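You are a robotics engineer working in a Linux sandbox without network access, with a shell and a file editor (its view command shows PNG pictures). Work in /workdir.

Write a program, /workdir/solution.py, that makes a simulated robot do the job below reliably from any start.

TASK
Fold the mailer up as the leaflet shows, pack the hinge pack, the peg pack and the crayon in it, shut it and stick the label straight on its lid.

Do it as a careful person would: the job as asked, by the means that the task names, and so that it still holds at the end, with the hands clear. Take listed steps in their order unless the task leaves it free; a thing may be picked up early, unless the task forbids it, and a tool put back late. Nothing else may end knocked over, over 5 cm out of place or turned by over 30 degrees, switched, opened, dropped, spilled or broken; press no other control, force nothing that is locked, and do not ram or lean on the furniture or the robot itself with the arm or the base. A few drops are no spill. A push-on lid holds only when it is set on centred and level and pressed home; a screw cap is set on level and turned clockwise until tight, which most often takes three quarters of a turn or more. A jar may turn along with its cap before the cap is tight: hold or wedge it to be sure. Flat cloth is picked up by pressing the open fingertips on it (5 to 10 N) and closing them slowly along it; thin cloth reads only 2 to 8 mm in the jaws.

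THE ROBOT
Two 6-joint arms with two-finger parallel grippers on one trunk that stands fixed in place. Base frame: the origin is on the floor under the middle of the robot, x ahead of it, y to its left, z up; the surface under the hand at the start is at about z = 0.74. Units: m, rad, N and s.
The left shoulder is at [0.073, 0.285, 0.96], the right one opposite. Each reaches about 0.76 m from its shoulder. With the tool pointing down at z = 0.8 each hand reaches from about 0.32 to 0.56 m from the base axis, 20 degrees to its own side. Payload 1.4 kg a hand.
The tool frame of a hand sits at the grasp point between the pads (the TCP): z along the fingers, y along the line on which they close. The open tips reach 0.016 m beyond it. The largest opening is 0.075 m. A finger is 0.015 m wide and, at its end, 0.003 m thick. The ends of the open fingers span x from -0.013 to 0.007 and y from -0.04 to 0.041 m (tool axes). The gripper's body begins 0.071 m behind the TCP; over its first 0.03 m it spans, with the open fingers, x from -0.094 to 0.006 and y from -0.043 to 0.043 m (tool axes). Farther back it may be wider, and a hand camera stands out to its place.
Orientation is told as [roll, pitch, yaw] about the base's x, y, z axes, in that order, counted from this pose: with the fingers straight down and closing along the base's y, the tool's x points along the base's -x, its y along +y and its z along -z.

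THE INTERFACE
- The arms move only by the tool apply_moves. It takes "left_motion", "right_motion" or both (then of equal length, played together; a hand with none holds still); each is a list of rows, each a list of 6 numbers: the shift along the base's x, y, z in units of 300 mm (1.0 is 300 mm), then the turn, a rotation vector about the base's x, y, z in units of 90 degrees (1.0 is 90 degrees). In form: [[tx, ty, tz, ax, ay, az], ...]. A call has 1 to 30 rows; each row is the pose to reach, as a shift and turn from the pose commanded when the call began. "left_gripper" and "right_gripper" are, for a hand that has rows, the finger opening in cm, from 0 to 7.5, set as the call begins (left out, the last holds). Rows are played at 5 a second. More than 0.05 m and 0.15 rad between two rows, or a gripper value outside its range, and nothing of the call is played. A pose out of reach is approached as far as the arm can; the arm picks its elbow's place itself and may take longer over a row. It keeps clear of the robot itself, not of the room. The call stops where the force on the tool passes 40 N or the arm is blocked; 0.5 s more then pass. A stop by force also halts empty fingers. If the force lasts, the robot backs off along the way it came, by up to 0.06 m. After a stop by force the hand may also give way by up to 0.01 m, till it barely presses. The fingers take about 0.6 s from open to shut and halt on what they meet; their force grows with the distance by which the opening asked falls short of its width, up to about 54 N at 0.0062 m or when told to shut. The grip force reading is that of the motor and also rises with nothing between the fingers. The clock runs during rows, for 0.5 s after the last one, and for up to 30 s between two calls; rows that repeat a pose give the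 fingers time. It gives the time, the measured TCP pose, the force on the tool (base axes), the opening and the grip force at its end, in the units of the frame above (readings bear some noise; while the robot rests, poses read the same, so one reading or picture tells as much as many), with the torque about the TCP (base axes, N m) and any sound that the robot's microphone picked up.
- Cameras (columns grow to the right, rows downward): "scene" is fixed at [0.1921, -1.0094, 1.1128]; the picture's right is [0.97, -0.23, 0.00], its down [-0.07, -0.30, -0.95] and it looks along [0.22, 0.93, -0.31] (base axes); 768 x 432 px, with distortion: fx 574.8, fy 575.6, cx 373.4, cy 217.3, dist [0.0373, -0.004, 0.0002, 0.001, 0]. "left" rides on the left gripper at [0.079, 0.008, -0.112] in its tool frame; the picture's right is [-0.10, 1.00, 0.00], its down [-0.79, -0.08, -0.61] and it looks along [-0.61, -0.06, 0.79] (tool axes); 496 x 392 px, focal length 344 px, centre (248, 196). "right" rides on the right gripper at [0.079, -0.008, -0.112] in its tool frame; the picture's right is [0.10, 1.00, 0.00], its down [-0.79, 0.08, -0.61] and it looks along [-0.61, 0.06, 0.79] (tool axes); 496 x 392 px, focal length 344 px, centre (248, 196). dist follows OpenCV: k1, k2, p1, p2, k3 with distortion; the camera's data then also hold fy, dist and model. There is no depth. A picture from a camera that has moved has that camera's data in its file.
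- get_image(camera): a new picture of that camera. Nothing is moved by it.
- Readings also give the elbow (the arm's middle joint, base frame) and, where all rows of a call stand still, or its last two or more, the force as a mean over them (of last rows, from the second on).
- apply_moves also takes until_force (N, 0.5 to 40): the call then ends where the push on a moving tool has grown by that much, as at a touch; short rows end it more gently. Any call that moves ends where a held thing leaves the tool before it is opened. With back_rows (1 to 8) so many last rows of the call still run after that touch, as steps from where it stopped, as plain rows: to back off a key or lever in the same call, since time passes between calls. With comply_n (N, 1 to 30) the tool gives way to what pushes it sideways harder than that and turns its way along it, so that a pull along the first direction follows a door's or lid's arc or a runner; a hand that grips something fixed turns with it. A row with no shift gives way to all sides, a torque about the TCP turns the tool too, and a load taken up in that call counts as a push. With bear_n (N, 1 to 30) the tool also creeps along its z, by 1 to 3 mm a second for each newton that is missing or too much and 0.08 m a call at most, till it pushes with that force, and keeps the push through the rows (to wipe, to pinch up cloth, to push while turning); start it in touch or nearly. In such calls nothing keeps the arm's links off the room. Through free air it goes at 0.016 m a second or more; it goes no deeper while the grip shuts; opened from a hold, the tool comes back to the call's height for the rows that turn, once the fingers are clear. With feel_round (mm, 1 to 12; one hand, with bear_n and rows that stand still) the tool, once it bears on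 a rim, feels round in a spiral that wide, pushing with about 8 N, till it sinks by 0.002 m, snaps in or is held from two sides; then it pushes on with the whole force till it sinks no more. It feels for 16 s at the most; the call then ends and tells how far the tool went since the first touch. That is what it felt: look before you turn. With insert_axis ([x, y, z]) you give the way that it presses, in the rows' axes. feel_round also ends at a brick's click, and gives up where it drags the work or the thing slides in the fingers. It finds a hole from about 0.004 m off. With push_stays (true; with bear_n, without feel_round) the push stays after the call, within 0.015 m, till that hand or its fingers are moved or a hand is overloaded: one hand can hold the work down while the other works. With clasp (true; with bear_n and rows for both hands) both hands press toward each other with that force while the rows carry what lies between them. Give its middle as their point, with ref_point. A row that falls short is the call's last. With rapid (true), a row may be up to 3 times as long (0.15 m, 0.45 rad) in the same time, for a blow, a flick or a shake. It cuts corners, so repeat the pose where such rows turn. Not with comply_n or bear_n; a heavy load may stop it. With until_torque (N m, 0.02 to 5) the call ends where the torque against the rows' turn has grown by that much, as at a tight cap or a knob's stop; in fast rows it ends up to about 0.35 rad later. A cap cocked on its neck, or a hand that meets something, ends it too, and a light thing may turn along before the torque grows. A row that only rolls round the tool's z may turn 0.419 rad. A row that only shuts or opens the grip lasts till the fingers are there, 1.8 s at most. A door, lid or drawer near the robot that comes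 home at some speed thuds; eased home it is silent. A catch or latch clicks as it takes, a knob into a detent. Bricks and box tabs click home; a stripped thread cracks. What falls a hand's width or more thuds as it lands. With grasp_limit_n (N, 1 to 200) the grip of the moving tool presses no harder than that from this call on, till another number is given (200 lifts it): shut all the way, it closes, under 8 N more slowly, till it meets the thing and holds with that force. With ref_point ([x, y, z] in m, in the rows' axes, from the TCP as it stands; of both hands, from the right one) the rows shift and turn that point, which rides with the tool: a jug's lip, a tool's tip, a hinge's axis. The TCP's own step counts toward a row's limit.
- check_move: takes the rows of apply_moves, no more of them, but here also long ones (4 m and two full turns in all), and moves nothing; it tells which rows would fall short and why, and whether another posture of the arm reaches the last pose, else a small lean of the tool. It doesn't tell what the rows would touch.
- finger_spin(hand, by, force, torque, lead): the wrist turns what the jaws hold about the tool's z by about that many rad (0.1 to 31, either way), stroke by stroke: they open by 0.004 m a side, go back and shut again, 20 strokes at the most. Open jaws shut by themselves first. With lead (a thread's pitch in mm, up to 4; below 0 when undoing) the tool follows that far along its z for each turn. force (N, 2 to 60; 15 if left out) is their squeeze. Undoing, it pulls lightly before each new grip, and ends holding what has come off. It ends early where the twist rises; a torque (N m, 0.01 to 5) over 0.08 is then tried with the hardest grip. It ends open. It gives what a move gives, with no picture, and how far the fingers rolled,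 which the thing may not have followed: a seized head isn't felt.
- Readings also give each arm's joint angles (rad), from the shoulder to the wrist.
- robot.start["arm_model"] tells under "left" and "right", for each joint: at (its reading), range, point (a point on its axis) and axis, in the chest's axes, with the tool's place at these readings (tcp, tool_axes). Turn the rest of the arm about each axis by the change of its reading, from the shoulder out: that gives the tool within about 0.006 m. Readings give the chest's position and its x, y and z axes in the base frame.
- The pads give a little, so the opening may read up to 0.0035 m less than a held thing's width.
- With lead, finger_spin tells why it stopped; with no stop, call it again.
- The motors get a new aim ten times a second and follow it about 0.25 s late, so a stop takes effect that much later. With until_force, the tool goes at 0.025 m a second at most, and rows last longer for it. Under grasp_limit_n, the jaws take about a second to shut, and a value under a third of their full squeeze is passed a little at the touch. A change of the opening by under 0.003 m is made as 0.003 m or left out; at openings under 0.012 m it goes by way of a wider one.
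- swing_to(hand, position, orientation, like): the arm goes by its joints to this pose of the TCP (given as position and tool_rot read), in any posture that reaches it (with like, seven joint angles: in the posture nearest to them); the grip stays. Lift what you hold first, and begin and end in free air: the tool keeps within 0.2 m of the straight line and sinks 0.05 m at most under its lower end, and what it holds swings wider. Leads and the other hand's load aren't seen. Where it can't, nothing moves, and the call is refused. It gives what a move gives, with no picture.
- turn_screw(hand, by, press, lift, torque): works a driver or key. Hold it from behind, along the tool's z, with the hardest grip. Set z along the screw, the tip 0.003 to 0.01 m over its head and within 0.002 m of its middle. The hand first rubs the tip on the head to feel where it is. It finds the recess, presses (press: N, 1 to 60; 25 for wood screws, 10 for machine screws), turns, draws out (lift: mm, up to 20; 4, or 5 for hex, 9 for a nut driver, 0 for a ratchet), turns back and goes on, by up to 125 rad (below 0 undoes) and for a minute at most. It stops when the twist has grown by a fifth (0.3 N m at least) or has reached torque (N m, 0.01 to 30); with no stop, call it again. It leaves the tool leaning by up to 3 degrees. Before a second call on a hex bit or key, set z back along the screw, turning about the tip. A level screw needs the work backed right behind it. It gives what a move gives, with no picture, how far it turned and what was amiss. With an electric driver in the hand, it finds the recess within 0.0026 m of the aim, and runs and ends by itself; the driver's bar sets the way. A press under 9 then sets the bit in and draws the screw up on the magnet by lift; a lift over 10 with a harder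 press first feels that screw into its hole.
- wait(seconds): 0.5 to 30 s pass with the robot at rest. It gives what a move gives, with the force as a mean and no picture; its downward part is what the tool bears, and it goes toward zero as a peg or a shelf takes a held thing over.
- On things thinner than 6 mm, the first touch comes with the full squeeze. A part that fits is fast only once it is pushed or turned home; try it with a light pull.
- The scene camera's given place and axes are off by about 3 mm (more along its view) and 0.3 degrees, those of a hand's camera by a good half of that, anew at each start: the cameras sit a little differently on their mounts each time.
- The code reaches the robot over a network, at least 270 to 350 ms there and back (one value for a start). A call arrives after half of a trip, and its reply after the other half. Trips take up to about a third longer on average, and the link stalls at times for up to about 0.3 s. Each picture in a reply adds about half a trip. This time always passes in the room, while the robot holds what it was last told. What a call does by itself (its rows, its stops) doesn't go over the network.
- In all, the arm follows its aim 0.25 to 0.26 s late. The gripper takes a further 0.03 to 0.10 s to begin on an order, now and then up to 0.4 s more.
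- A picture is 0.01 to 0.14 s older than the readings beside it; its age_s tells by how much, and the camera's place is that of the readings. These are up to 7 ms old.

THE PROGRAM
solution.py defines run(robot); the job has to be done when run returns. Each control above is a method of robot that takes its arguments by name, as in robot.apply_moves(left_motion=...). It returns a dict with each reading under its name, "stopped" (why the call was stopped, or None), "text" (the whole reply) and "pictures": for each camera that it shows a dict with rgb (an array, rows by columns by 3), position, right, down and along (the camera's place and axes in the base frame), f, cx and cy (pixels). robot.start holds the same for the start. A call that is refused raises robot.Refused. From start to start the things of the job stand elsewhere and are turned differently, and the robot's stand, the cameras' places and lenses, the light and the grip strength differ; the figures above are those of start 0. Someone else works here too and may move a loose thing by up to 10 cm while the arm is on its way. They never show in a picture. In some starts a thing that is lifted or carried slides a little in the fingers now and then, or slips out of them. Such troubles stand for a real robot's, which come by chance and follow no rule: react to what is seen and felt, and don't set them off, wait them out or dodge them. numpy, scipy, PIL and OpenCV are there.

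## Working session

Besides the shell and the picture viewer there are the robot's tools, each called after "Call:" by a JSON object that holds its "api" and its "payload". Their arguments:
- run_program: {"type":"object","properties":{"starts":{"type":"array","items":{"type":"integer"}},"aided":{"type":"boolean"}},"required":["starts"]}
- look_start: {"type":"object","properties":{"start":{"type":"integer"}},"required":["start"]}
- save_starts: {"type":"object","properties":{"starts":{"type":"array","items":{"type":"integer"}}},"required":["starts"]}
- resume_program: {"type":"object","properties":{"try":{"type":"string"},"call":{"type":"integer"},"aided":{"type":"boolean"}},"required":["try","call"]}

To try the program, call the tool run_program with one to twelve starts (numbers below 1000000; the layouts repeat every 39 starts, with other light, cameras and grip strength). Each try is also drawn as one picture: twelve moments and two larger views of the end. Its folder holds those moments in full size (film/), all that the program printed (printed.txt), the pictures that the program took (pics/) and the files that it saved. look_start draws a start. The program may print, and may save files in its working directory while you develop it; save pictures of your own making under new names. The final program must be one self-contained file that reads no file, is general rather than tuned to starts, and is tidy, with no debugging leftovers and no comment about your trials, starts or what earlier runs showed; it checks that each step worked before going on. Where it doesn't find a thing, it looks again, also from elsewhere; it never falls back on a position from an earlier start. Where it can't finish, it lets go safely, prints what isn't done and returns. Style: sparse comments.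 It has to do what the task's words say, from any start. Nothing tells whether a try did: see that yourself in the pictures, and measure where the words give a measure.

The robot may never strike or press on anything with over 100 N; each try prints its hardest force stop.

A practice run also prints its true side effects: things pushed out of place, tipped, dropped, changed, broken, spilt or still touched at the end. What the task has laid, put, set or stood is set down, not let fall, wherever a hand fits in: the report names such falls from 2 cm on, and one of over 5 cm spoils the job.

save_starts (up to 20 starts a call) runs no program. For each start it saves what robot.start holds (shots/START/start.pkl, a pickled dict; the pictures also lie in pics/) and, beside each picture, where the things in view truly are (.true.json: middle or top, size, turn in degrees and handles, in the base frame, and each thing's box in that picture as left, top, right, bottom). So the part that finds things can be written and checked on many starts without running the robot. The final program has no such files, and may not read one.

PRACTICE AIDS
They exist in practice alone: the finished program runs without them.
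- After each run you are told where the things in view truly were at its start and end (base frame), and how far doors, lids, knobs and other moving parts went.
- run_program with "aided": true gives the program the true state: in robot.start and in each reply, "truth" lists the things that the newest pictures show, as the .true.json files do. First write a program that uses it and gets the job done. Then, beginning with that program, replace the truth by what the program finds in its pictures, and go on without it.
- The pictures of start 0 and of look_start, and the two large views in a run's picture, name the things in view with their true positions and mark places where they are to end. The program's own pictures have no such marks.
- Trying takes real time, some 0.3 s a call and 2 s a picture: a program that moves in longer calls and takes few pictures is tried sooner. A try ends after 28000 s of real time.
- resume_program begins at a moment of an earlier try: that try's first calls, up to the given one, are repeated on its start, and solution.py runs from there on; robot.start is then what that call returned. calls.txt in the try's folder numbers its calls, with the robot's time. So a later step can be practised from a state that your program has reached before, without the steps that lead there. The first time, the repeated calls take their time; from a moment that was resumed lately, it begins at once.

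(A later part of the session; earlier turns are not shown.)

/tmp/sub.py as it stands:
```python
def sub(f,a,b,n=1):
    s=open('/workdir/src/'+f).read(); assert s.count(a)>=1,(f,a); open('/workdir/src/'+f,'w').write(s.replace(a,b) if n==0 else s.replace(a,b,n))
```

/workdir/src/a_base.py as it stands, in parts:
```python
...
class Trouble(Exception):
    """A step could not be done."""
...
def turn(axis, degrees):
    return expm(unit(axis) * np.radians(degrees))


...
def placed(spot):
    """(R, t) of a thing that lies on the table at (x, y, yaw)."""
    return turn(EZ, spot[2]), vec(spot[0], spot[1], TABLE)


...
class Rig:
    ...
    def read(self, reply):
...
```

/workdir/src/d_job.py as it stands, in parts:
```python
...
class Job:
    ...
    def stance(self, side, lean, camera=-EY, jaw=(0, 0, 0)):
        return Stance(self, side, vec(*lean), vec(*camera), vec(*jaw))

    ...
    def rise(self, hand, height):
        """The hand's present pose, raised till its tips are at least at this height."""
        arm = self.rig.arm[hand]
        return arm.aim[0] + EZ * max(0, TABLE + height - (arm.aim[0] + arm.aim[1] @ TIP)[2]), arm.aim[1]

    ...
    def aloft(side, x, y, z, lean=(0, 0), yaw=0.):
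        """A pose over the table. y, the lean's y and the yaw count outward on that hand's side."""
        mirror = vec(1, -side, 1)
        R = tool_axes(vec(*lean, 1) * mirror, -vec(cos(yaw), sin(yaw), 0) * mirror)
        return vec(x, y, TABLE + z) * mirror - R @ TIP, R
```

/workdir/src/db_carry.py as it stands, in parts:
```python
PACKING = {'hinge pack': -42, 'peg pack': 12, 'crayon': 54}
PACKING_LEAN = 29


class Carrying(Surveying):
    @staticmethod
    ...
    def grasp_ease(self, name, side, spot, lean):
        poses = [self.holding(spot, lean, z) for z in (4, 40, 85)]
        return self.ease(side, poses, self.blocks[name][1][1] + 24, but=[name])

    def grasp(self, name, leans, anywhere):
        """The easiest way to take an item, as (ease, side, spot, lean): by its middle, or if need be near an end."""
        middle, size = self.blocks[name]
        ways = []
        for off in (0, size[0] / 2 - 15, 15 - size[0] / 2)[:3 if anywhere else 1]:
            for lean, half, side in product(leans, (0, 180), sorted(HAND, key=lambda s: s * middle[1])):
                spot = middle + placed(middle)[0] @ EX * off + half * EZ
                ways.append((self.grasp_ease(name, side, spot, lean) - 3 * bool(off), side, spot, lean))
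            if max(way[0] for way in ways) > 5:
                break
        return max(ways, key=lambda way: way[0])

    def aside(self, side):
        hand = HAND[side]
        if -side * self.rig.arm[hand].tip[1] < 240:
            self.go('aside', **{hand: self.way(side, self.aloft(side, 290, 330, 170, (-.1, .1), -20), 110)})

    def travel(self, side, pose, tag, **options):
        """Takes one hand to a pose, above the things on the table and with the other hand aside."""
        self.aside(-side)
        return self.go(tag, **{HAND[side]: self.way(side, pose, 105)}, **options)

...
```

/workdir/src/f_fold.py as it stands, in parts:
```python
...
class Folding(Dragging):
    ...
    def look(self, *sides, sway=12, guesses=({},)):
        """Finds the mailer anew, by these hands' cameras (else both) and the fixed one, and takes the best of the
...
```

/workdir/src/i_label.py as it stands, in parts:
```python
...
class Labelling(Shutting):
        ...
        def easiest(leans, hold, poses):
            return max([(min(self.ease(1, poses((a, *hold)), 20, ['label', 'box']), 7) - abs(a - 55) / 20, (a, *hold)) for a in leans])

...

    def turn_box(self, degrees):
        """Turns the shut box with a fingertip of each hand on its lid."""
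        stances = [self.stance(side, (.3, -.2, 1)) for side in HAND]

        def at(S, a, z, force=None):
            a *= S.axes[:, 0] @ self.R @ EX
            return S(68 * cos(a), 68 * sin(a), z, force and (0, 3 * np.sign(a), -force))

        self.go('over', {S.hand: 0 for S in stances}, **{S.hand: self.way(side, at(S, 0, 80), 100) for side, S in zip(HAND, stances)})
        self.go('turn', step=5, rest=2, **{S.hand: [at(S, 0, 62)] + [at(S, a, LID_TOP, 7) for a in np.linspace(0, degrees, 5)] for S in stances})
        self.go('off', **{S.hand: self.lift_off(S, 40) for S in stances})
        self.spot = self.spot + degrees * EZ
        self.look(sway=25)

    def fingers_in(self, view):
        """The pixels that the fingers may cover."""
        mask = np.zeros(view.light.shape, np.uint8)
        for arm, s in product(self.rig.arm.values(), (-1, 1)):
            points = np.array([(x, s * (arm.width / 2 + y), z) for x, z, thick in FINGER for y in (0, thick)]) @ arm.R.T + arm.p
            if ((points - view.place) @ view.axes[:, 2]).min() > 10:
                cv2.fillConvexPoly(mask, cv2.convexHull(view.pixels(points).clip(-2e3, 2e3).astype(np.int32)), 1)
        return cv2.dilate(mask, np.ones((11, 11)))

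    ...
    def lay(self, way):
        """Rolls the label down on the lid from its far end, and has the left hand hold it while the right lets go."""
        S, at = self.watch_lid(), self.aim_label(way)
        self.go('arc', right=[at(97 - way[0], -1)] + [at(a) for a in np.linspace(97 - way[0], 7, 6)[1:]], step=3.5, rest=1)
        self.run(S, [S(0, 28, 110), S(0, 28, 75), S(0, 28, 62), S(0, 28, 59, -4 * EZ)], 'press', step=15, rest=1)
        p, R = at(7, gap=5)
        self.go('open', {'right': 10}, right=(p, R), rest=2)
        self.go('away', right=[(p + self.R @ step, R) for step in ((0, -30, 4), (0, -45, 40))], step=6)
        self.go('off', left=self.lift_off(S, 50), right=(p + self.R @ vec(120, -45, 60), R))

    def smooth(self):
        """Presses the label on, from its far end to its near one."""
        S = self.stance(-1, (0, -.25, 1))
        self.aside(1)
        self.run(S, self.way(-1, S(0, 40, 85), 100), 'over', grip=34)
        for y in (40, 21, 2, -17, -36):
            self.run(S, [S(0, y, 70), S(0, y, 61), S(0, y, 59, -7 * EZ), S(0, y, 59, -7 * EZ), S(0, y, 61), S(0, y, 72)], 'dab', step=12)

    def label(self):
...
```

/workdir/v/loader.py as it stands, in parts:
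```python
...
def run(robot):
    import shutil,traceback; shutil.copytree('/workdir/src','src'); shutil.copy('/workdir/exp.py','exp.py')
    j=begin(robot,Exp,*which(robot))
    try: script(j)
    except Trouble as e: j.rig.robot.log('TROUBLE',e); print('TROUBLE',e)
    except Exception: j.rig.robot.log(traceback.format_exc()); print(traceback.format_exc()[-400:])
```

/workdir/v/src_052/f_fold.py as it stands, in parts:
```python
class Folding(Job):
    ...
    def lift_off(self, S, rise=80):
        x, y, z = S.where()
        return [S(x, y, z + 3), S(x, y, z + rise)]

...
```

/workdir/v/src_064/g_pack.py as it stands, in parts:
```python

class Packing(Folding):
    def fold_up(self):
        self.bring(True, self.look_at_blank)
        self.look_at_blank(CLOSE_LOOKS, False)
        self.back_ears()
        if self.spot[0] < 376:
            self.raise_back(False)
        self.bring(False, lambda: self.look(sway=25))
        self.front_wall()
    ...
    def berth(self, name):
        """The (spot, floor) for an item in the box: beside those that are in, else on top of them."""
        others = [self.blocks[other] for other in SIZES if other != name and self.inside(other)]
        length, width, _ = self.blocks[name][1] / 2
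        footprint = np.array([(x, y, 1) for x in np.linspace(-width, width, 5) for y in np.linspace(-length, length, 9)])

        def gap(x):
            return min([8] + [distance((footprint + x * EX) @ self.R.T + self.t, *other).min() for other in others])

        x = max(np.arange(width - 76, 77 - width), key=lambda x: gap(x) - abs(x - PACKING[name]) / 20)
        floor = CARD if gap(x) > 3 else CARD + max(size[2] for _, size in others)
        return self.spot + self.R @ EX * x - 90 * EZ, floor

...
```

```bash
cd /workdir && cat /tmp/sub.py && cat > /tmp/e1.py <<'E'
exec(open('/tmp/sub.py').read())
s=open('/workdir/src/i_label.py').read()
a=s.index("    def turn_box"); b=s.index("    def fingers_in")
s=s[:a]+'''    def turn_box(self, degrees):
        """Turns the shut box by pushing on the right end of its front wall."""
        pivot = vec(-43, 0, 0)
        track = [pivot + turn(EZ, a) @ vec(126, -58, 46) for a in np.linspace(0, degrees, 4)]
        start, end = vec(83, -78, 46), track[-1] - 15 * EY

        def poses(choice):
            S = self.stance(1, *choice)
            return [S(*start + 50 * EZ), S(*start)] + [S(*p, 2 * EY) for p in track] + [S(*end), S(*end + 60 * EZ)]

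        path = poses(self.easiest(1, list(product([(.2, -.25, 1), (.3, -.1, 1)], [EX, -EY])), poses, enough=6))
        self.travel(1, path[0], 'over', grip={'right': 0})
        self.go('turn', right=path[1:-2], step=8, rest=2)
        self.go('off', right=path[-2:], step=20)
        self.spot = np.r_[(self.t + self.R @ (pivot - turn(EZ, degrees) @ pivot))[:2], self.spot[2] + degrees]
        self.look(sway=25)

'''+s[b:]
open('/workdir/src/i_label.py','w').write(s)
sub('i_label.py',"""        self.go('off', left=self.lift_off(S, 50), right=(p + self.R @ vec(120, -45, 60), R))
""","""        self.go('off', left=self.lift_off(S, 50) + [S(90, 28, 120)], right=(p + self.R @ vec(120, -45, 60), R))
""")
sub('i_label.py',"""        self.aside(1)
        self.run(S, self.way(-1, S(0, 40, 85), 100), 'over', grip=34)
        for y in (40, 21, 2, -17, -36):
            self.run(S, [S(0, y, 70), S(0, y, 61), S(0, y, 59, -7 * EZ), S(0, y, 59, -7 * EZ), S(0, y, 61), S(0, y, 72)], 'dab', step=12)
""","""        dabs = [[S(0, y, 70), S(0, y, 61)] + [S(0, y, 59, -7 * EZ)] * 2 + [S(0, y, 61), S(0, y, 72)] for y in (40, 21, 2, -17, -36)]
        for _ in range(3):
            if self.travel(-1, S(0, 40, 85), 'over', grip={'left': 34}) and all(self.run(S, dab, 'dab', step=12) for dab in dabs):
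                return
            self.aside(-1)
        raise Trouble('the label could not be pressed on')
""")
sub('db_carry.py',"""        hand = HAND[side]
        if -side * self.rig.arm[hand].tip[1] < 240:
            self.go('aside', **{hand: self.way(side, self.aloft(side, 290, 330, 170, (-.1, .1), -20), 110)})
""","""        hand, pose = HAND[side], self.aloft(side, 290, 330, 170, (-.1, .1), -20)
        for _ in range(2):
            if -side * self.rig.arm[hand].tip[1] > 240 or self.go('aside', **{hand: self.way(side, pose, 110)}):
                return
            p, R = self.rise(HAND[-side], 130)
            self.go('make room', **{HAND[-side]: [(p, R), (p + side * 80 * EY, R)]})
""")
sub('g_pack.py',"""        \"\"\"The (spot, floor) for an item in the box: beside those that are in, else on top of them.\"\"\"
""","""        \"\"\"The (spot, floor) for an item in the box, well clear of the tuck flap: beside those that are in, else on top of them.\"\"\"
""")
sub('g_pack.py',"footprint = np.array([(x, y, 1) for x","footprint = np.array([(x, y + SETBACK, 1) for x")
sub('g_pack.py',"return self.spot + self.R @ EX * x - 90 * EZ, floor","return self.spot + self.R @ vec(x, SETBACK, -90), floor")
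sub('g_pack.py',"class Packing(Folding):","SETBACK = 6\n\n\nclass Packing(Folding):")
E
python /tmp/e1.py && cat src/f_fold.py; ALL=1 ./lg 066_start18 1 200 | sed -n '/== shut/,$p' | grep -v img | head -20
```

```text
def sub(f,a,b,n=1):
    s=open('/workdir/src/'+f).read(); assert s.count(a)>=1,(f,a); open('/workdir/src/'+f,'w').write(s.replace(a,b) if n==0 else s.replace(a,b,n))


UPRIGHT = 86.


class Folding(Dragging):
    def lookout(self, side, place=(195, -70, 170)):
        """The way to where a hand waits and watches the box."""
        S = self.stance(side, (.1, -.05, 1), (.55, -1, 0))
        return self.way(side, S(*place), 110)

    def look(self, *sides, sway=12, guesses=({},)):
        """Finds the mailer anew, by these hands' cameras (else both) and the fixed one, and takes the best of the
        guesses at its fold angles."""
        sides, shapes = sides or tuple(HAND), [{**self.angles, **guess} for guess in guesses]
        for place, least in (((195, -70, 170), .75), ((215, -50, 215), .5)):
            self.go('look', {HAND[s]: 0 for s in sides}, rest=2, **{HAND[s]: self.lookout(s, place) for s in sides})
            self.views = [self.view(HAND[s]) for s in sides] + [self.view('scene')]
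            for view in self.views:
                view.mask_robot(self.card[view.camera])
            for reach in (sway, 110):
                fits = [([self.wireframe.place(self.views, self.spot, angles, reach)], angles) for angles in shapes]
                fit = max(fits, key=lambda fit: self.wireframe.scores(self.views, *fit, .7)[0])
                self.score = self.wireframe.scores(self.views, *fit, .7, mean=True)[0]
                if self.score > least:
                    (self.spot,), self.angles = fit
                    self.note_box()
                    return
        raise Trouble('the mailer was lost from sight')

    def note_box(self):
        """Once its walls are rolled, the box is a block to keep clear of, and so is its open lid."""
        if self.angles.get(('outer', -1), 0) > 85:
            self.blocks['box'] = self.spot, vec(200, 112, 62)
            self.blocks['lid'] = self.spot + self.R @ EY * 77, vec(275, 50, 275 * (self.angles.get('lid', 0) < 45))

    def measure(self, name, low, high):
        self.angles[name] = self.wireframe.angle(self.views, self.spot, self.angles, name, low, high)
        return self.angles[name]

    def thumb(self, ways, length, toward, angle, force):
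        """Starts a flat flap: one tip holds the card down behind the crease, the other pad presses on the flap's
        edge, and the hand rolls over the first. A way is (side, point on the crease, direction of the flap, slant)."""
        opening = min(75, length + 20)

        def seat_of(way):
            return way[1] - way[2] * (opening - length) / 2 + CARD * EZ

        def rolled(way, a, width=opening):
            side, _, out, slant = way
            return self.stance(side, unit(EZ + slant * toward) * cos(a) - out * sin(a), toward, -out * width / 2)

        way = max(ways, key=lambda w: min(self.ease(w[0], [rolled(w, a)(*seat_of(w), -force * EZ) for a in (0, angle)] +
                                                    [rolled(w, angle)(*seat_of(w) + 15 * EZ), rolled(w, 0)(*seat_of(w) + 80 * EZ)], opening), 5))
        self.rig.robot.log('   way', way)
        seat, out = seat_of(way), way[2]
        if seat[0] < 0:
            self.aside(-way[0])

        def at(*a):
            return rolled(way, *a)

        level, stride, S = -1., 2.5, at(-1)
        self.run(S, [S(*seat + 80 * EZ)], 'over', grip=opening, grasp_limit_n=200)
        self.run(S, [S(*seat + 10 * EZ), S(*seat)], 'land', step=20)
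        change = 0
        for _ in range(8):
            S = at(level)
            self.run(S, S(*seat, -force * EZ, 20 * out), 'level', step=10, rest=1)
            centre = S.arm.torque @ np.cross(S.axes @ out, EZ) / -S.arm.force[2]
            self.rig.robot.log('   level', level, centre)
            if 2 < centre < 30 or hasattr(self, 'dry'):
                break
            if change * (16 - centre) < 0:
                stride /= 2
            change = np.clip((16 - centre) / 14, -stride, stride)
            level += change
        self.run(S, S.arm.aim, 'squeeze', grip=length + .5, grasp_limit_n=.4 * force)
        width = S.arm.width
        path = [at(level + 2 * k, width)(*seat, -force * EZ, 20 * (1 - k) * out) for k in np.linspace(0, 1, 15)]
        path += [at(level + a, width)(*seat, -(force + 2) * EZ) for a in np.linspace(4, angle, 8)]
        self.run(S, path[:15], 'creep')
        self.run(S, path[15:], 'roll', spin=3, rest=4)
        S = at(level + angle, width)
        self.run(S, [S(*seat + EZ), S(*seat + 15 * EZ), at(0)(*seat + 45 * EZ + 10 * out)], 'off', grip=opening,
                 grasp_limit_n=200, step=20)

    def hold_base(self, side, x, y, camera, lean, force=27, pitches=(0, -.15, -.3)):
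        def at(pitch):
            return self.stance(side, (lean, pitch, 1), camera)

        S = at(self.easiest(side, pitches, lambda c: [at(c)(x, y, 100), at(c)(x, y, CARD, -force * EZ)]))
        self.run(S, [self.rise(S.hand, 110), S(x + 30, min(y, 10), 125), S(x, min(y, 10), 80)], 'over', grip=0)
        self.run(S, [S(x, y, 12), S(x, y, 2), S(x, y, CARD, -force * EZ)], 'hold', step=20)
        S.arm.anchor, S.arm.bearing = S(x, y, CARD), force
        return S

    def against(self, steps, tag, grip=None, **options):
        """One hand goes through (stance, place, force) steps while the other, which holds the box, pushes back."""
        hand = steps[0][0].hand
        other = HANDS[hand == 'left']
        arm, back = self.rig.arm[other], []
        for S, place, force in steps:
            push = -S.axes @ force
            if arm.width > 1:
                back.append(arm.loaded(*arm.anchor, push - 3 * EZ, S.origin + S.axes @ place))
            else:
                back.append(arm.loaded(*arm.anchor, vec(*push[:2], -arm.bearing), arm.tip))
        own = [S(*place, force) for S, place, force in steps]
        return self.go(tag, None if grip is None else {hand: grip}, **{hand: own, other: back}, **options)

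    def flip(self, side, start, crease, out, length, toward, lean, opening, angle, moment, slants, dwell=0):
        """Gets a pad under the edge of a flap that stands at `start`, and pushes the flap over to `angle`."""
        def slanted(slant, a):
            return self.stance(side, unit(EZ + slant * toward) * cos(a) + out * sin(a), toward, out * opening / 2)

        slant = self.easiest(side, slants, lambda c: [slanted(c, lean)(*crease + (length + 10) * out),
                                                      slanted(c, 12)(*crease - 40 * out + 50 * EZ)], opening)

        def point(u, z):
            return crease + u * out + z * EZ

        def pushing(a, moment):
            normal, r = EZ * cos(a) - out * sin(a), length - (10 if start < 35 else 17)
            S = slanted(slant, np.interp(a, (75, 130), (lean, 12)))
            return S, point(r * cos(a), 1 + r * sin(a)) - 1.5 * normal, normal * moment / r * np.interp(a, (110, 140), (.75, 1))

        S, force = slanted(slant, lean), moment / length
        if start < 35:
            first, steps = point(length + 10, 1), [(S, point(length + 8, 1.5), 0 * EZ), (S, point(length - 4, 1.5), -out * (force + 2))]
        else:
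            first = point(length * cos(start) + 14, (length - 24) * sin(start))
            steps = [(S, point((length - 24) * cos(a), (length - 24) * sin(a)), -out * force * share) for a, share in ((start, 0), (start + 12, .6))]
        steps += [(S, point(length * cos(a) - 3, length * sin(a) - 11.5), -out * (force + 1.5) + EZ * force * cos(a) / 2)
                  for a in (25, 40, 55) if start < 35 or a > start + 15]
        steps += [pushing(a, moment) for a in np.linspace(max(75, start + 25), angle, 6)]
        self.run(S, [S(*first[:2], 100), S(*first + 50 * EZ)], 'over', grip=opening)
        self.run(S, [S(*first + 9 * EZ), S(*first)], 'land', step=20, rest=1)
        self.against(steps, 'fold', step=9, rest=3)
        S = pushing(angle, moment)[0]
        for more in (1.25, 1.5):
            lever = S.where() - crease
            self.rig.robot.log('   reached', lever, np.degrees(np.arctan2(lever[2], lever @ out)))
            if np.degrees(np.arctan2(lever[2], lever @ out)) > angle - 16 or hasattr(self, 'dry'):
                break
            self.against([pushing(angle, moment * more)], 'more', step=6, rest=2)
        if dwell:
            self.rig.wait(dwell)
        self.against([(S, point(*place), 0 * EZ) for place in ((-15, length), (12, length + 18))], 'off', step=20)

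    def front_ear(self, side):
        """Takes a standing ear between the pads and turns it in about its crease."""
        up, start = vec(0, -cos(self.angles['front']), sin(self.angles['front'])), self.angles['front ear', side]

        def at(a, height=27, roll=None):
            S = self.stance(side, up, -(turn(up, a if roll is None else roll) @ EX))
            return S(*vec(EAR_X, -BASE_Y, 1.5) + turn(up, a) @ EX * 30 + height * up)

        first = self.easiest(side, (5, 12, 20, 28), lambda c: [at(start, 27, c), at(start, 90, c)])
        S = self.stance(side, up)
        self.run(S, [self.rise(S.hand, 100), at(start, 90, first)], 'over', grip=44)
        self.run(S, at(start, 27, first), 'down', step=25)
        self.run(S, at(first), 'pinch', grip=0, grasp_limit_n=20, step=5)
        self.run(S, [at(a) for a in np.linspace(first, 152, 18)[1:]], 'turn', rest=10)
        self.run(S, [at(a) for a in np.linspace(152, 100, 8)[1:]], 'back')
        self.run(S, [at(92), at(92), at(88, 90)], 'off', grip=24, grasp_limit_n=200, step=20)

    def swing_back(self, hold):
        """The left hand swings the back wall up by its ear, as far as it can. Once the wall is upright it
        keeps hold of it, if asked to."""
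        def at(a, pitch, force=None, rise=0):
            S = self.stance(-1, (0, -sin(pitch), cos(pitch)))
            return S(EAR_X + 1, BASE_Y + 26 * cos(a) - 23 * sin(a), 26 * sin(a) + 23 * cos(a) + rise, force)

        S, wall = self.stance(-1, (0, 0, 1)), self.angles.get('back', 0)
        first = self.easiest(-1, range(int(max(-16, wall - 46)), 30, 3), lambda c: [at(wall, c), at(wall, c, rise=42)], 32, 3)
        top = self.easiest(-1, np.minimum(wall - first + vec(51, 46, 40, 33), UPRIGHT), lambda c: [at(c, first + c - wall)], 0, 4)
        self.run(S, [self.rise(S.hand, 95), at(wall, first, rise=42)], 'over', grip=32, grasp_limit_n=200)
        self.run(S, at(wall, first), 'down', step=20)
        self.run(S, at(wall, first), 'pinch', grip=0)
        path = [at(a, first + a - wall, vec(0, -2, -4 * sin(a))) for a in np.linspace(wall, top, 8)[1:]]
        hold = bool(hold and top > UPRIGHT - 4)
        self.run(S, path, 'raise', step=9, rest=2 if hold else 14)
        if hold:
            S.arm.anchor, self.angles['back'] = at(top, first + top - wall), top
            self.run(S, self.tilted(-1, 0, -10 * EZ), 'press', step=9, rest=2)
            return True
        rest = self.angles['back'] = max(wall, .55 * (top - 11.5))
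        self.run(S, [at(a, first + a - wall) for a in np.linspace(top, rest + 4, 4)[1:]], 'ease', step=9)
        self.run(S, [S.arm.aim] * 2 + [at(rest, first + rest - wall, rise=42)], 'off', grip=32)
        return False

    def tilted(self, side, degrees, force):
        """The holding hand's pose that tips the box up about its edge on that hand's side."""
        arm = self.rig.arm[HAND[side]]
        (p, R), Q = arm.anchor, turn(self.R @ EY, side * degrees)
        pivot = self.t + self.R @ vec(side * BASE_X, 0, 0)
        p = pivot + Q @ (p - pivot)
        return arm.loaded(p, Q @ R, force, p if degrees else (p + self.t) / 2)

    def rolling(self, side, lean, opening=0):
        """The stance for the inner finger at a side wall."""
        return self.stance(side, (np.tan(np.radians(lean)), -.55, 1), jaw=(-opening / 2 - 1e-3, 0, 0))

    def scoop(self, side, y=-12):
        """Gets the fingers under a flat side wall, stands it up and bends its flap over. False if the other hand,
        which tips the box for that, loses its hold."""
        def at(*a):
            return self.rolling(side, *a)

        def on_flap(a, reach, lean, moment=190):
            along, normal = vec(-sin(a), 0, cos(a)), vec(-cos(a), 0, -sin(a))
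            hinge = vec(BASE_X, y, 59.6) + 6.7 * vec(-sin(min(a, 90)), 0, cos(min(a, 90)))
            return at(lean, 46)(*hinge + reach * along - 1.5 * normal, normal * moment / (reach + 5) + along)

        S, other = at(35), HAND[-side]
        holder, first = self.rig.arm[other], at(self.easiest(side, (35, 25, 15), lambda c: [at(c)(240, y, 12)], 0, 9))
        held = holder.tip
        self.go('over', grip={S.hand: 0}, **{S.hand: [first(240, y, 70), first(240, y, 12)], other: self.tilted(-side, 9, -11 * EZ)}, step=25)
        if holder.width < 1 or np.linalg.norm(holder.tip - held) > 16:
            self.go('back', **{S.hand: first(240, y, 90), other: holder.anchor}, step=20)
            return False
        self.run(S, [first(225, y, 11), S(200, y, 9, (-3, 0, 0))], 'under', step=10, rest=1)
        path = [S(x, y, z, (-3.5, 0, 1)) for x, z in ((196, 22), (184, 46))]
        self.go('lower', **{S.hand: path, other: self.tilted(-side, 0, 3 * S.axes @ EX - 11 * EZ)}, step=8)
        self.run(S, [at(lean)(x, y, z, f) for lean, x, z, f in (
            (32, 160, 74, (-3, 0, 0)), (28, 133, 92, (-2.5, 0, -.5)), (24, 103, 98, (-3, 0, -1)),
            (20, 82, 98, (-4, 0, -2)))], 'up', step=9)
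        self.spot = self.spot + (holder.tip - held) * vec(1, 1, 0)
        self.run(S, on_flap(45, 22, 15, 140), 'open', grip=46, step=6)
        self.run(S, [on_flap(a, 20, 10) for a in (70, 90, 105)], 'over', step=7)
        return True

    def straddle(self, side, y=-12):
        """Comes down astride a side wall that has sprung back, and stands it up."""
        def at(a, rise=0, force=None):
            return self.rolling(side, 6, 50)(BASE_X + 52 * cos(a) - 46, y, 48 * sin(a) + rise, force)

        S, wall = self.rolling(side, 6), self.angles['outer', side]
        self.run(S, at(wall - 8, 75), 'over', grip=50)
        self.run(S, [at(wall - 8, 40), at(wall - 5, 0, (-1, 0, -5))] +
                 [at(a, 0, (-4, 0, -4)) for a in np.linspace(wall, 90, 3)], 'astride', step=8)

    def roll(self, side, y=-12):
        """Closes the jaws round the standing side wall and its flap, and slides the flap's tabs to their slots."""
        def at(*a):
            return self.rolling(side, *a)

        S, other = at(0), HAND[-side]
        self.run(S, [at(4, 42)(66, y, 42, (0, 0, -5)), at(0, 42)(62, y, 20, (0, 0, -3))], 'down', grip=42, step=6, rest=1)
        for opening, z in ((30, 22), (21, 25), (13, 27)):
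            self.run(S, at(-3, opening)(101 - opening, y, z), 'close', grip=opening, step=2)
        pull = self.tilted(-side, 0, -11 * EZ - 5 * S.axes @ EX)
        self.run(S, at(-3, 13)(89, y, 17), 'deep', step=6)
        self.go('flush', grip={S.hand: 0}, **{S.hand: at(-3, 10)(90, y, 17, (8, 0, -2)), other: pull}, step=10)
        self.run(S, [at(-3, 17)(90, y, z, (8, 0, -7)) for z in (17, 8)], 'slide', grip=17, step=6, rest=1)
        self.go('ease', **{S.hand: at(0, 17)(89, y, 14), other: self.tilted(-side, 0, -11 * EZ)}, step=14)
        self.run(S, [S(95, y, 14), S(95, y, 78)], 'off', grip=17, step=20)

    def seat(self, side, y):
        """Presses the rolled wall down, so that its tabs click into their slots."""
        S = self.stance(side, (0, -.45, 1))
        self.run(S, S(93, y, 74), 'shut', grip=0, rest=2)
        self.run(S, S(93, y, 60), 'land', step=7, rest=1)
        for force in (10, 17):
            self.run(S, S(93, y, 61, -force * EZ), 'seat', step=9, rest=2)
        self.run(S, self.lift_off(S, 20), 'off', step=15)

    def hold_wall(self, side, y=-10):
        S = self.stance(side, (0, -.55, 1))
        self.run(S, [self.rise(S.hand, 90), S(95, y, 80)], 'over', grip=28, grasp_limit_n=200)
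        self.run(S, S(95, y, 28), 'down', step=20, rest=1)
        self.run(S, S.arm.aim, 'pinch', grip=0, grasp_limit_n=25)
        S.arm.anchor = S.arm.p + (S.arm.aim[0] - S.arm.p) * EZ, S.R

    def let_go(self, side):
        hand = HAND[side]
        p, R = self.rig.arm[hand].anchor
        self.go('unload', **{hand: (p, R)}, step=15)
        self.go('off', grip={hand: 26}, grasp_limit_n=200, **{hand: [(p, R)] * 3 + [(p - 65 * R[:, 2], R)]})

    def back_ears(self):
        for side in HAND:
            name = 'back ear', side
            for attempt in range(8):
                if self.angles.get(name, 0) < 20:
                    self.thumb([(s, vec(s * side * EAR_X, 78, 0), s * side * EX, slant) for slant in (.1, .25, .4, .55, .7)
                                for s in (side, -side)], EAR, -EY, 34, 20 + 3 * (attempt % 3))
                    self.angles[name] = 13
                    self.look()
                holder = self.hold_base(-side, 22, 10, -EY, .5)
                self.flip(side, self.angles[name], vec(EAR_X, 78, 0), EX, EAR, -EY, 22, 40, 160, 90, (.15, .3, .45, .6))
                self.run(holder, self.lift_off(holder), 'off')
                self.look(guesses=[{name: a} for a in (86, 50, 10)])
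                if self.measure(name, 0, 130) > 70:
                    break
            else:
                raise Trouble('a back ear would not fold')

    def raise_back(self, hold):
        """Raises the back wall part way, or upright with the left hand staying on it."""
        for _ in range(4):
            holder, wall = self.hold_base(1, 10, -2, EX, .8, 24), self.angles.get('back', 0)
            for _ in range(5):
                held = self.swing_back(hold)
                if held or not hold and self.angles['back'] > 30:
                    break
            self.run(holder, self.lift_off(holder), 'off')
            self.look(*[1] * held, guesses=[{}, {'back': wall}])
            angle = self.measure('back', 0, 105)
            if held and angle > 70:
                return self.trim_back()
            if held:
                self.let_go(-1)
                self.look(guesses=[{'back': a} for a in (0, 20, 35, 50)])
                self.measure('back', 0, 105)
            elif not hold and angle > 27:
                return
        raise Trouble('the back wall would not rise')

    def trim_back(self):
        """The side flaps only pass between the back ears and the lid's wings if the back wall is not quite upright."""
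        arm = self.rig.arm['left']
        for _ in range(3):
            miss = UPRIGHT - self.angles['back']
            if abs(miss) < 1.6:
                return
            (p, R), Q, hinge = arm.anchor, turn(self.R @ EX, miss), self.t + self.R @ vec(0, BASE_Y, CARD / 2)
            arm.anchor, self.angles['back'] = (hinge + Q @ (p - hinge), Q @ R), UPRIGHT
            self.go('trim', left=self.tilted(-1, 0, -10 * EZ), step=6, rest=2)
            self.look(1)
            self.measure('back', 70, 100)

    def front_wall(self):
        for attempt in range(7):
            if self.angles.get('front', 0) < 20:
                self.thumb([(s, vec(45, -BASE_Y, 0), -EY, slant) for slant in (.1, .25, .4, .55) for s in (1, -1)], WALL, EX, 32, 28)
                self.angles['front'] = 12
                self.look()
            holder = self.hold_base(-1, 34, 30, -EY, .17, pitches=(-.2, -.3))
            self.flip(1, self.angles['front'], vec(55, -BASE_Y, 0), -EY, WALL, EX, 14, 50, 151, 330, (.5, .6), 15)
            self.run(holder, self.lift_off(holder), 'off')
            # Folded far, the wall presses its ears on the side walls, and they bend back.
            self.look(guesses=[{'front': a, **{('front ear', side): min(0, 3 * (83 - a)) for side in HAND}}
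                               for a in (10, 45, 66, 73, 79, 83, 86, 89, 93)], sway=16)
            rough = self.angles['front']
            if self.measure('front', *((rough - 3, rough + 3) if rough > 70 else (0, 70))) > 80.5 - attempt:
                return
        raise Trouble('the front wall would not fold')

    def front_ears(self):
        for side in HAND:
            name = 'front ear', side
            self.measure(name, -40, 10)
            for _ in range(3):
                holder = self.hold_base(-side, 130, 0, -EY, .3, 22)
                self.front_ear(side)
                self.run(holder, self.lift_off(holder), 'off')
                self.look(guesses=[{name: 84}, {}])
                if self.measure(name, -40, 120) > 65:
                    break
            else:
                raise Trouble('a front ear would not fold')

    def hold_anew(self, side):
        """The left hand holds the box by its back wall, the right by its rolled side wall."""
        self.let_go(side)
        if side > 0:
            self.look(sway=25)
            return self.hold_wall(1)
        self.look(sway=25, guesses=[{'back': a} for a in (40, 55, 70)])
        self.measure('back', 0, 105)
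        if self.angles.get(('outer', 1), 0) < 25:
            self.bring(False, lambda: self.look(sway=25))
        self.raise_back(True)

    def side_wall(self, side):
        """Rolls a side wall over its ears, while the other hand holds the box."""
        def shape(*angles):
            return dict(zip([(part, side) for part in ('outer', 'top', 'inner')], angles))

        clicks = self.rig.clicks
        for _ in range(6):
            if self.angles.get(('outer', side), 0) > 25:
                self.straddle(side)
            elif not self.scoop(side):
                self.hold_anew(-side)
                continue
            self.roll(side)
            for y in (-8, -28, 16):
                self.seat(side, y)
                if self.rig.clicks - clicks != 1:
                    break
            self.rig.robot.log('   clicks', self.rig.clicks - clicks)
            rolled = {**shape(90, 93, 87), 'front': 88, ('front ear', side): 90, ('back ear', side): 90}
            self.look(side, guesses=[rolled] + [shape(52, 32, 72), shape(48, 50, 30), shape(45, 5, 5), shape(0, 0, 0)] * (self.rig.clicks - clicks < 2))
            if self.rig.clicks - clicks > 1:
                return
            self.measure(('outer', side), 0, 92)
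            if self.rig.arm[HAND[-side]].width < 1 or side > 0 and abs(self.measure('back', 30, 100) - UPRIGHT) > 7:
                self.hold_anew(-side)
            elif side > 0:
                self.trim_back()
        raise Trouble('a side wall would not lock')

    def side_walls(self):
        self.side_wall(1)
        self.hold_wall(1)
        self.let_go(-1)
        self.look(-1)
        self.side_wall(-1)
        arm, goal = self.rig.arm['right'], vec(max(400, self.spot[0] - 12), 0, -90)
        Q = placed(goal)[0] @ self.R.T
        self.go('unload', right=arm.anchor, step=15, rest=1)
        arm.anchor, self.spot = (placed(goal)[1] + Q @ (arm.anchor[0] - self.t), Q @ arm.anchor[1]), goal
        self.go('centre', right=arm.anchor, left=self.lookout(-1), step=10, rest=1)
        self.let_go(1)
        self.look()
== shut at call 388, real 2615s
389 over t1075 L(-70,2,84) d(-2,2,4) F(1,0,0) g0 R(71,3,83) d(3,3,3) F(-1,2,1) g0  
390 turn t1080 L(-70,-8,56) d(14,43,23) F(-1,3,6) g0 R(72,2,59) d(-4,-18,19) F(1,-5,6) g0  
391 off t1082 L(-73,-9,91) d(-2,-1,-5) F(-0,-1,-0) g0 R(71,0,97) d(-1,-2,-2) F(-1,2,0) g0  
392 look t1085 L(-192,-70,169) d(3,0,-1) F(1,-1,1) g0 R(194,-69,167) d(-1,1,-3) F(-0,0,0) g0  
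   LOOK err [ 0.3 -2.   0.4] moved [  0.   -1.3 -13. ] score 1.53 
396 over t1095 L(-68,2,83) d(0,2,3) F(-0,-0,0) g0 R(70,1,81) d(2,1,1) F(-0,0,0) g0  
397 turn t1100 L(-70,-9,56) d(15,41,23) F(-0,2,6) g0 R(73,1,59) d(-3,-18,19) F(2,-5,8) g0  
398 off t1102 L(-72,-9,91) d(-2,-0,-5) F(0,0,-2) g0 R(73,-2,94) d(0,-3,-5) F(-0,1,-1) g0  
399 look t1105 L(-192,-69,169) d(3,1,-1) F(1,1,-0) g0 R(193,-70,166) d(-2,-0,-4) F(0,0,-0) g0  
   LOOK err [ 0.3 -2.   0.4] moved [  0.   0. -13.] score 1.52 
403 over t1115 L(-67,2,83) d(1,2,3) F(1,1,0) g0 R(68,-0,82) d(-0,-0,2) F(-0,1,-0) g0  
404 turn t1120 L(-68,-11,56) d(16,39,23) F(-0,3,5) g0 R(72,-1,59) d(-4,-20,18) F(2,-5,8) g0  
405 off t1122 L(-71,-9,92) d(-2,1,-4) F(1,-0,-1) g0 R(71,-4,97) d(-1,-3,-2) F(-1,-0,-1) g0  
406 look t1125 L(-194,-70,170) d(1,-0,-0) F(1,1,-0) g0 R(192,-70,167) d(-3,-0,-3) F(1,0,-0) g0  
   LOOK err [ 1.6 -1.4  0.5] moved [  1.3   0.5 -12.9] score 1.53 
   choice (50, 150, 0) 10
410 aside t1131 L(-346,-102,168) d(-0,1,-2) F(-0,1,1) g0  
411 over t1136 R(436,-31,151) d(-1,1,1) F(-1,-0,1) g75  
413 glance t1144 L(-303,4,221) d(-0,1,1) F(0,-1,-1) g0 R(294,-69,219) d(1,-1,-1) F(-0,1,0) g0  
```

```bash
cd /workdir && cat /tmp/d2.py; timeout 500 python /tmp/d2.py 387 -18 -90 2>&1 | tail -14
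```

```text
exec(open('/workdir/vis.py').read())
import io,contextlib,re
class D(Labelling):
    dry=1
    def look(s,*sides,sway=0,guesses=({},)):
        sides=sides or tuple(HAND); s.angles.update(guesses[6 if len(guesses)>8 else 0]); s.rig.robot.angles=s.angles
        s.go('look',{HAND[x]:0 for x in sides},**{HAND[x]:s.lookout(x) for x in sides}); s.note_box()
    def measure(s,n,*a): return s.angles.setdefault(n,0)
    def view(s,c): pass
    def sight(s,*a): return True
    def sight_label(s): return True
    def watch_lid(s):
        s.wireframe.place=lambda v,sp,*a:sp; s.view=lambda c:type("V",(),dict(mask_robot=lambda *a:0))(); s.card=dict(left=0,right=0,scene=0); return super().watch_lid()
    def seat(s,*a): super().seat(*a); s.rig.clicks+=2
    def go(s,tag='',grip=None,**k):
        if grip and tag in('pinch','close'): grip={h:w or (5 if tag=='close' else 2.5) for h,w in grip.items()}
        if tag=='grip': grip={h:s.w for h in grip}
        return super().go(tag,grip,**k)
    def run(s,S,path,tag='',grip=None,**k): return s.go(tag,None if grip is None else {S.hand:grip},**{S.hand:path},**k)
Arm.loaded=lambda s,p,R,f,pt:(p,R)
c=vec(*map(float,sys.argv[1:4])); F=Fake(25,c); j=D(F); j.spot=c; F.check=False
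S,T=shot(25)
j.blocks["feeder"]=(vec(500,-380,0),FEEDER)
for n in SIZES: j.blocks[n]=(vec(*np.array(T[n]['centre'][:2])*1e3,T[n]['yaw']),SIZES[n])
L=T['label']; j.blocks['label']=(vec(*np.array(L['centre'][:2])*1e3,L['yaw']+90),LABEL+FEEDER*EZ)
o=io.StringIO()
try:
  with contextlib.redirect_stdout(o):
    j.look(); F.check=True; F.angles=j.angles
    j.back_ears(); j.front_wall(); j.front_ears(); j.raise_back(True); j.side_walls(); F.R,F.c=j.R,j.t
    for n in PACKING: j.w=SIZES[n][1]; j.views=[]; j.pack(n)
    j.shut(); j.angles["lid"]=73; j.push_home(9); j.turn_box(20)
except Exception:
    import traceback; traceback.print_exc()
seen=set()
for l in o.getvalue().splitlines():
    w=l.split()
    if not w[0].isdigit(): continue
    bad=[x for x in w if '=' in x and '.tip' not in x and '.fin' not in x and x not in seen or re.match(r'[lr]:(-|\d$)',x)]; seen=set(w)
    if bad: print(*w[:2],*bad)
print(l)
27 hold l.body/beL=8
153 lower l.body/L=6 l.body/wL=7
163 lower l.body/L=6
173 lower r.body/L=6 r.body/wR=6
177 around l.body/wL=-1
186 sweep l.body/wL=2
187 close l.body/wL=-0
188 close l.body/wL=1
213 look t507 l:29 r:20 
```

```bash
cd /workdir && cat > /tmp/e2.py <<'E'
exec(open('/tmp/sub.py').read())
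sub('g_pack.py',"SETBACK = 6\n\n\nclass Packing(Folding):","class Packing(Folding):")
sub('g_pack.py',"return self.spot + self.R @ vec(x, SETBACK, -90), floor","return self.spot + self.R @ vec(x, 0, -90), floor")
sub('g_pack.py',"in the box, well clear of the tuck flap: beside","in the box: beside")
sub('db_carry.py',"PACKING_LEAN = 29\n","PACKING_LEAN = 29\n# Items are held a little short of their middle, so that in the box they lie well clear of the tuck flap.\nSETBACK = 6\n")
sub('db_carry.py',"""        for off in (0, size[0] / 2 - 15, 15 - size[0] / 2)[:3 if anywhere else 1]:""","""        for off in (SETBACK, size[0] / 2 - 15, 15 - size[0] / 2)[:3 if anywhere else 1]:""")
sub('db_carry.py',"""                spot = middle + placed(middle)[0] @ EX * off + half * EZ
                ways.append((self.grasp_ease(name, side, spot, lean) - 3 * bool(off), side, spot, lean))""","""                spot = middle + placed(middle + half * EZ)[0] @ EX * off + half * EZ
                ways.append((self.grasp_ease(name, side, spot, lean) - 3 * (off != SETBACK), side, spot, lean))""")
E
python /tmp/e2.py && timeout 500 python /tmp/d2.py 387 -18 -90 2>&1 | tail -14
```

```text
27 hold l.body/beL=8
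177 around l.body/wL=-1
186 sweep l.body/wL=2
187 close l.body/wL=-0
188 close l.body/wL=1
213 look t507 l:29 r:20 
```

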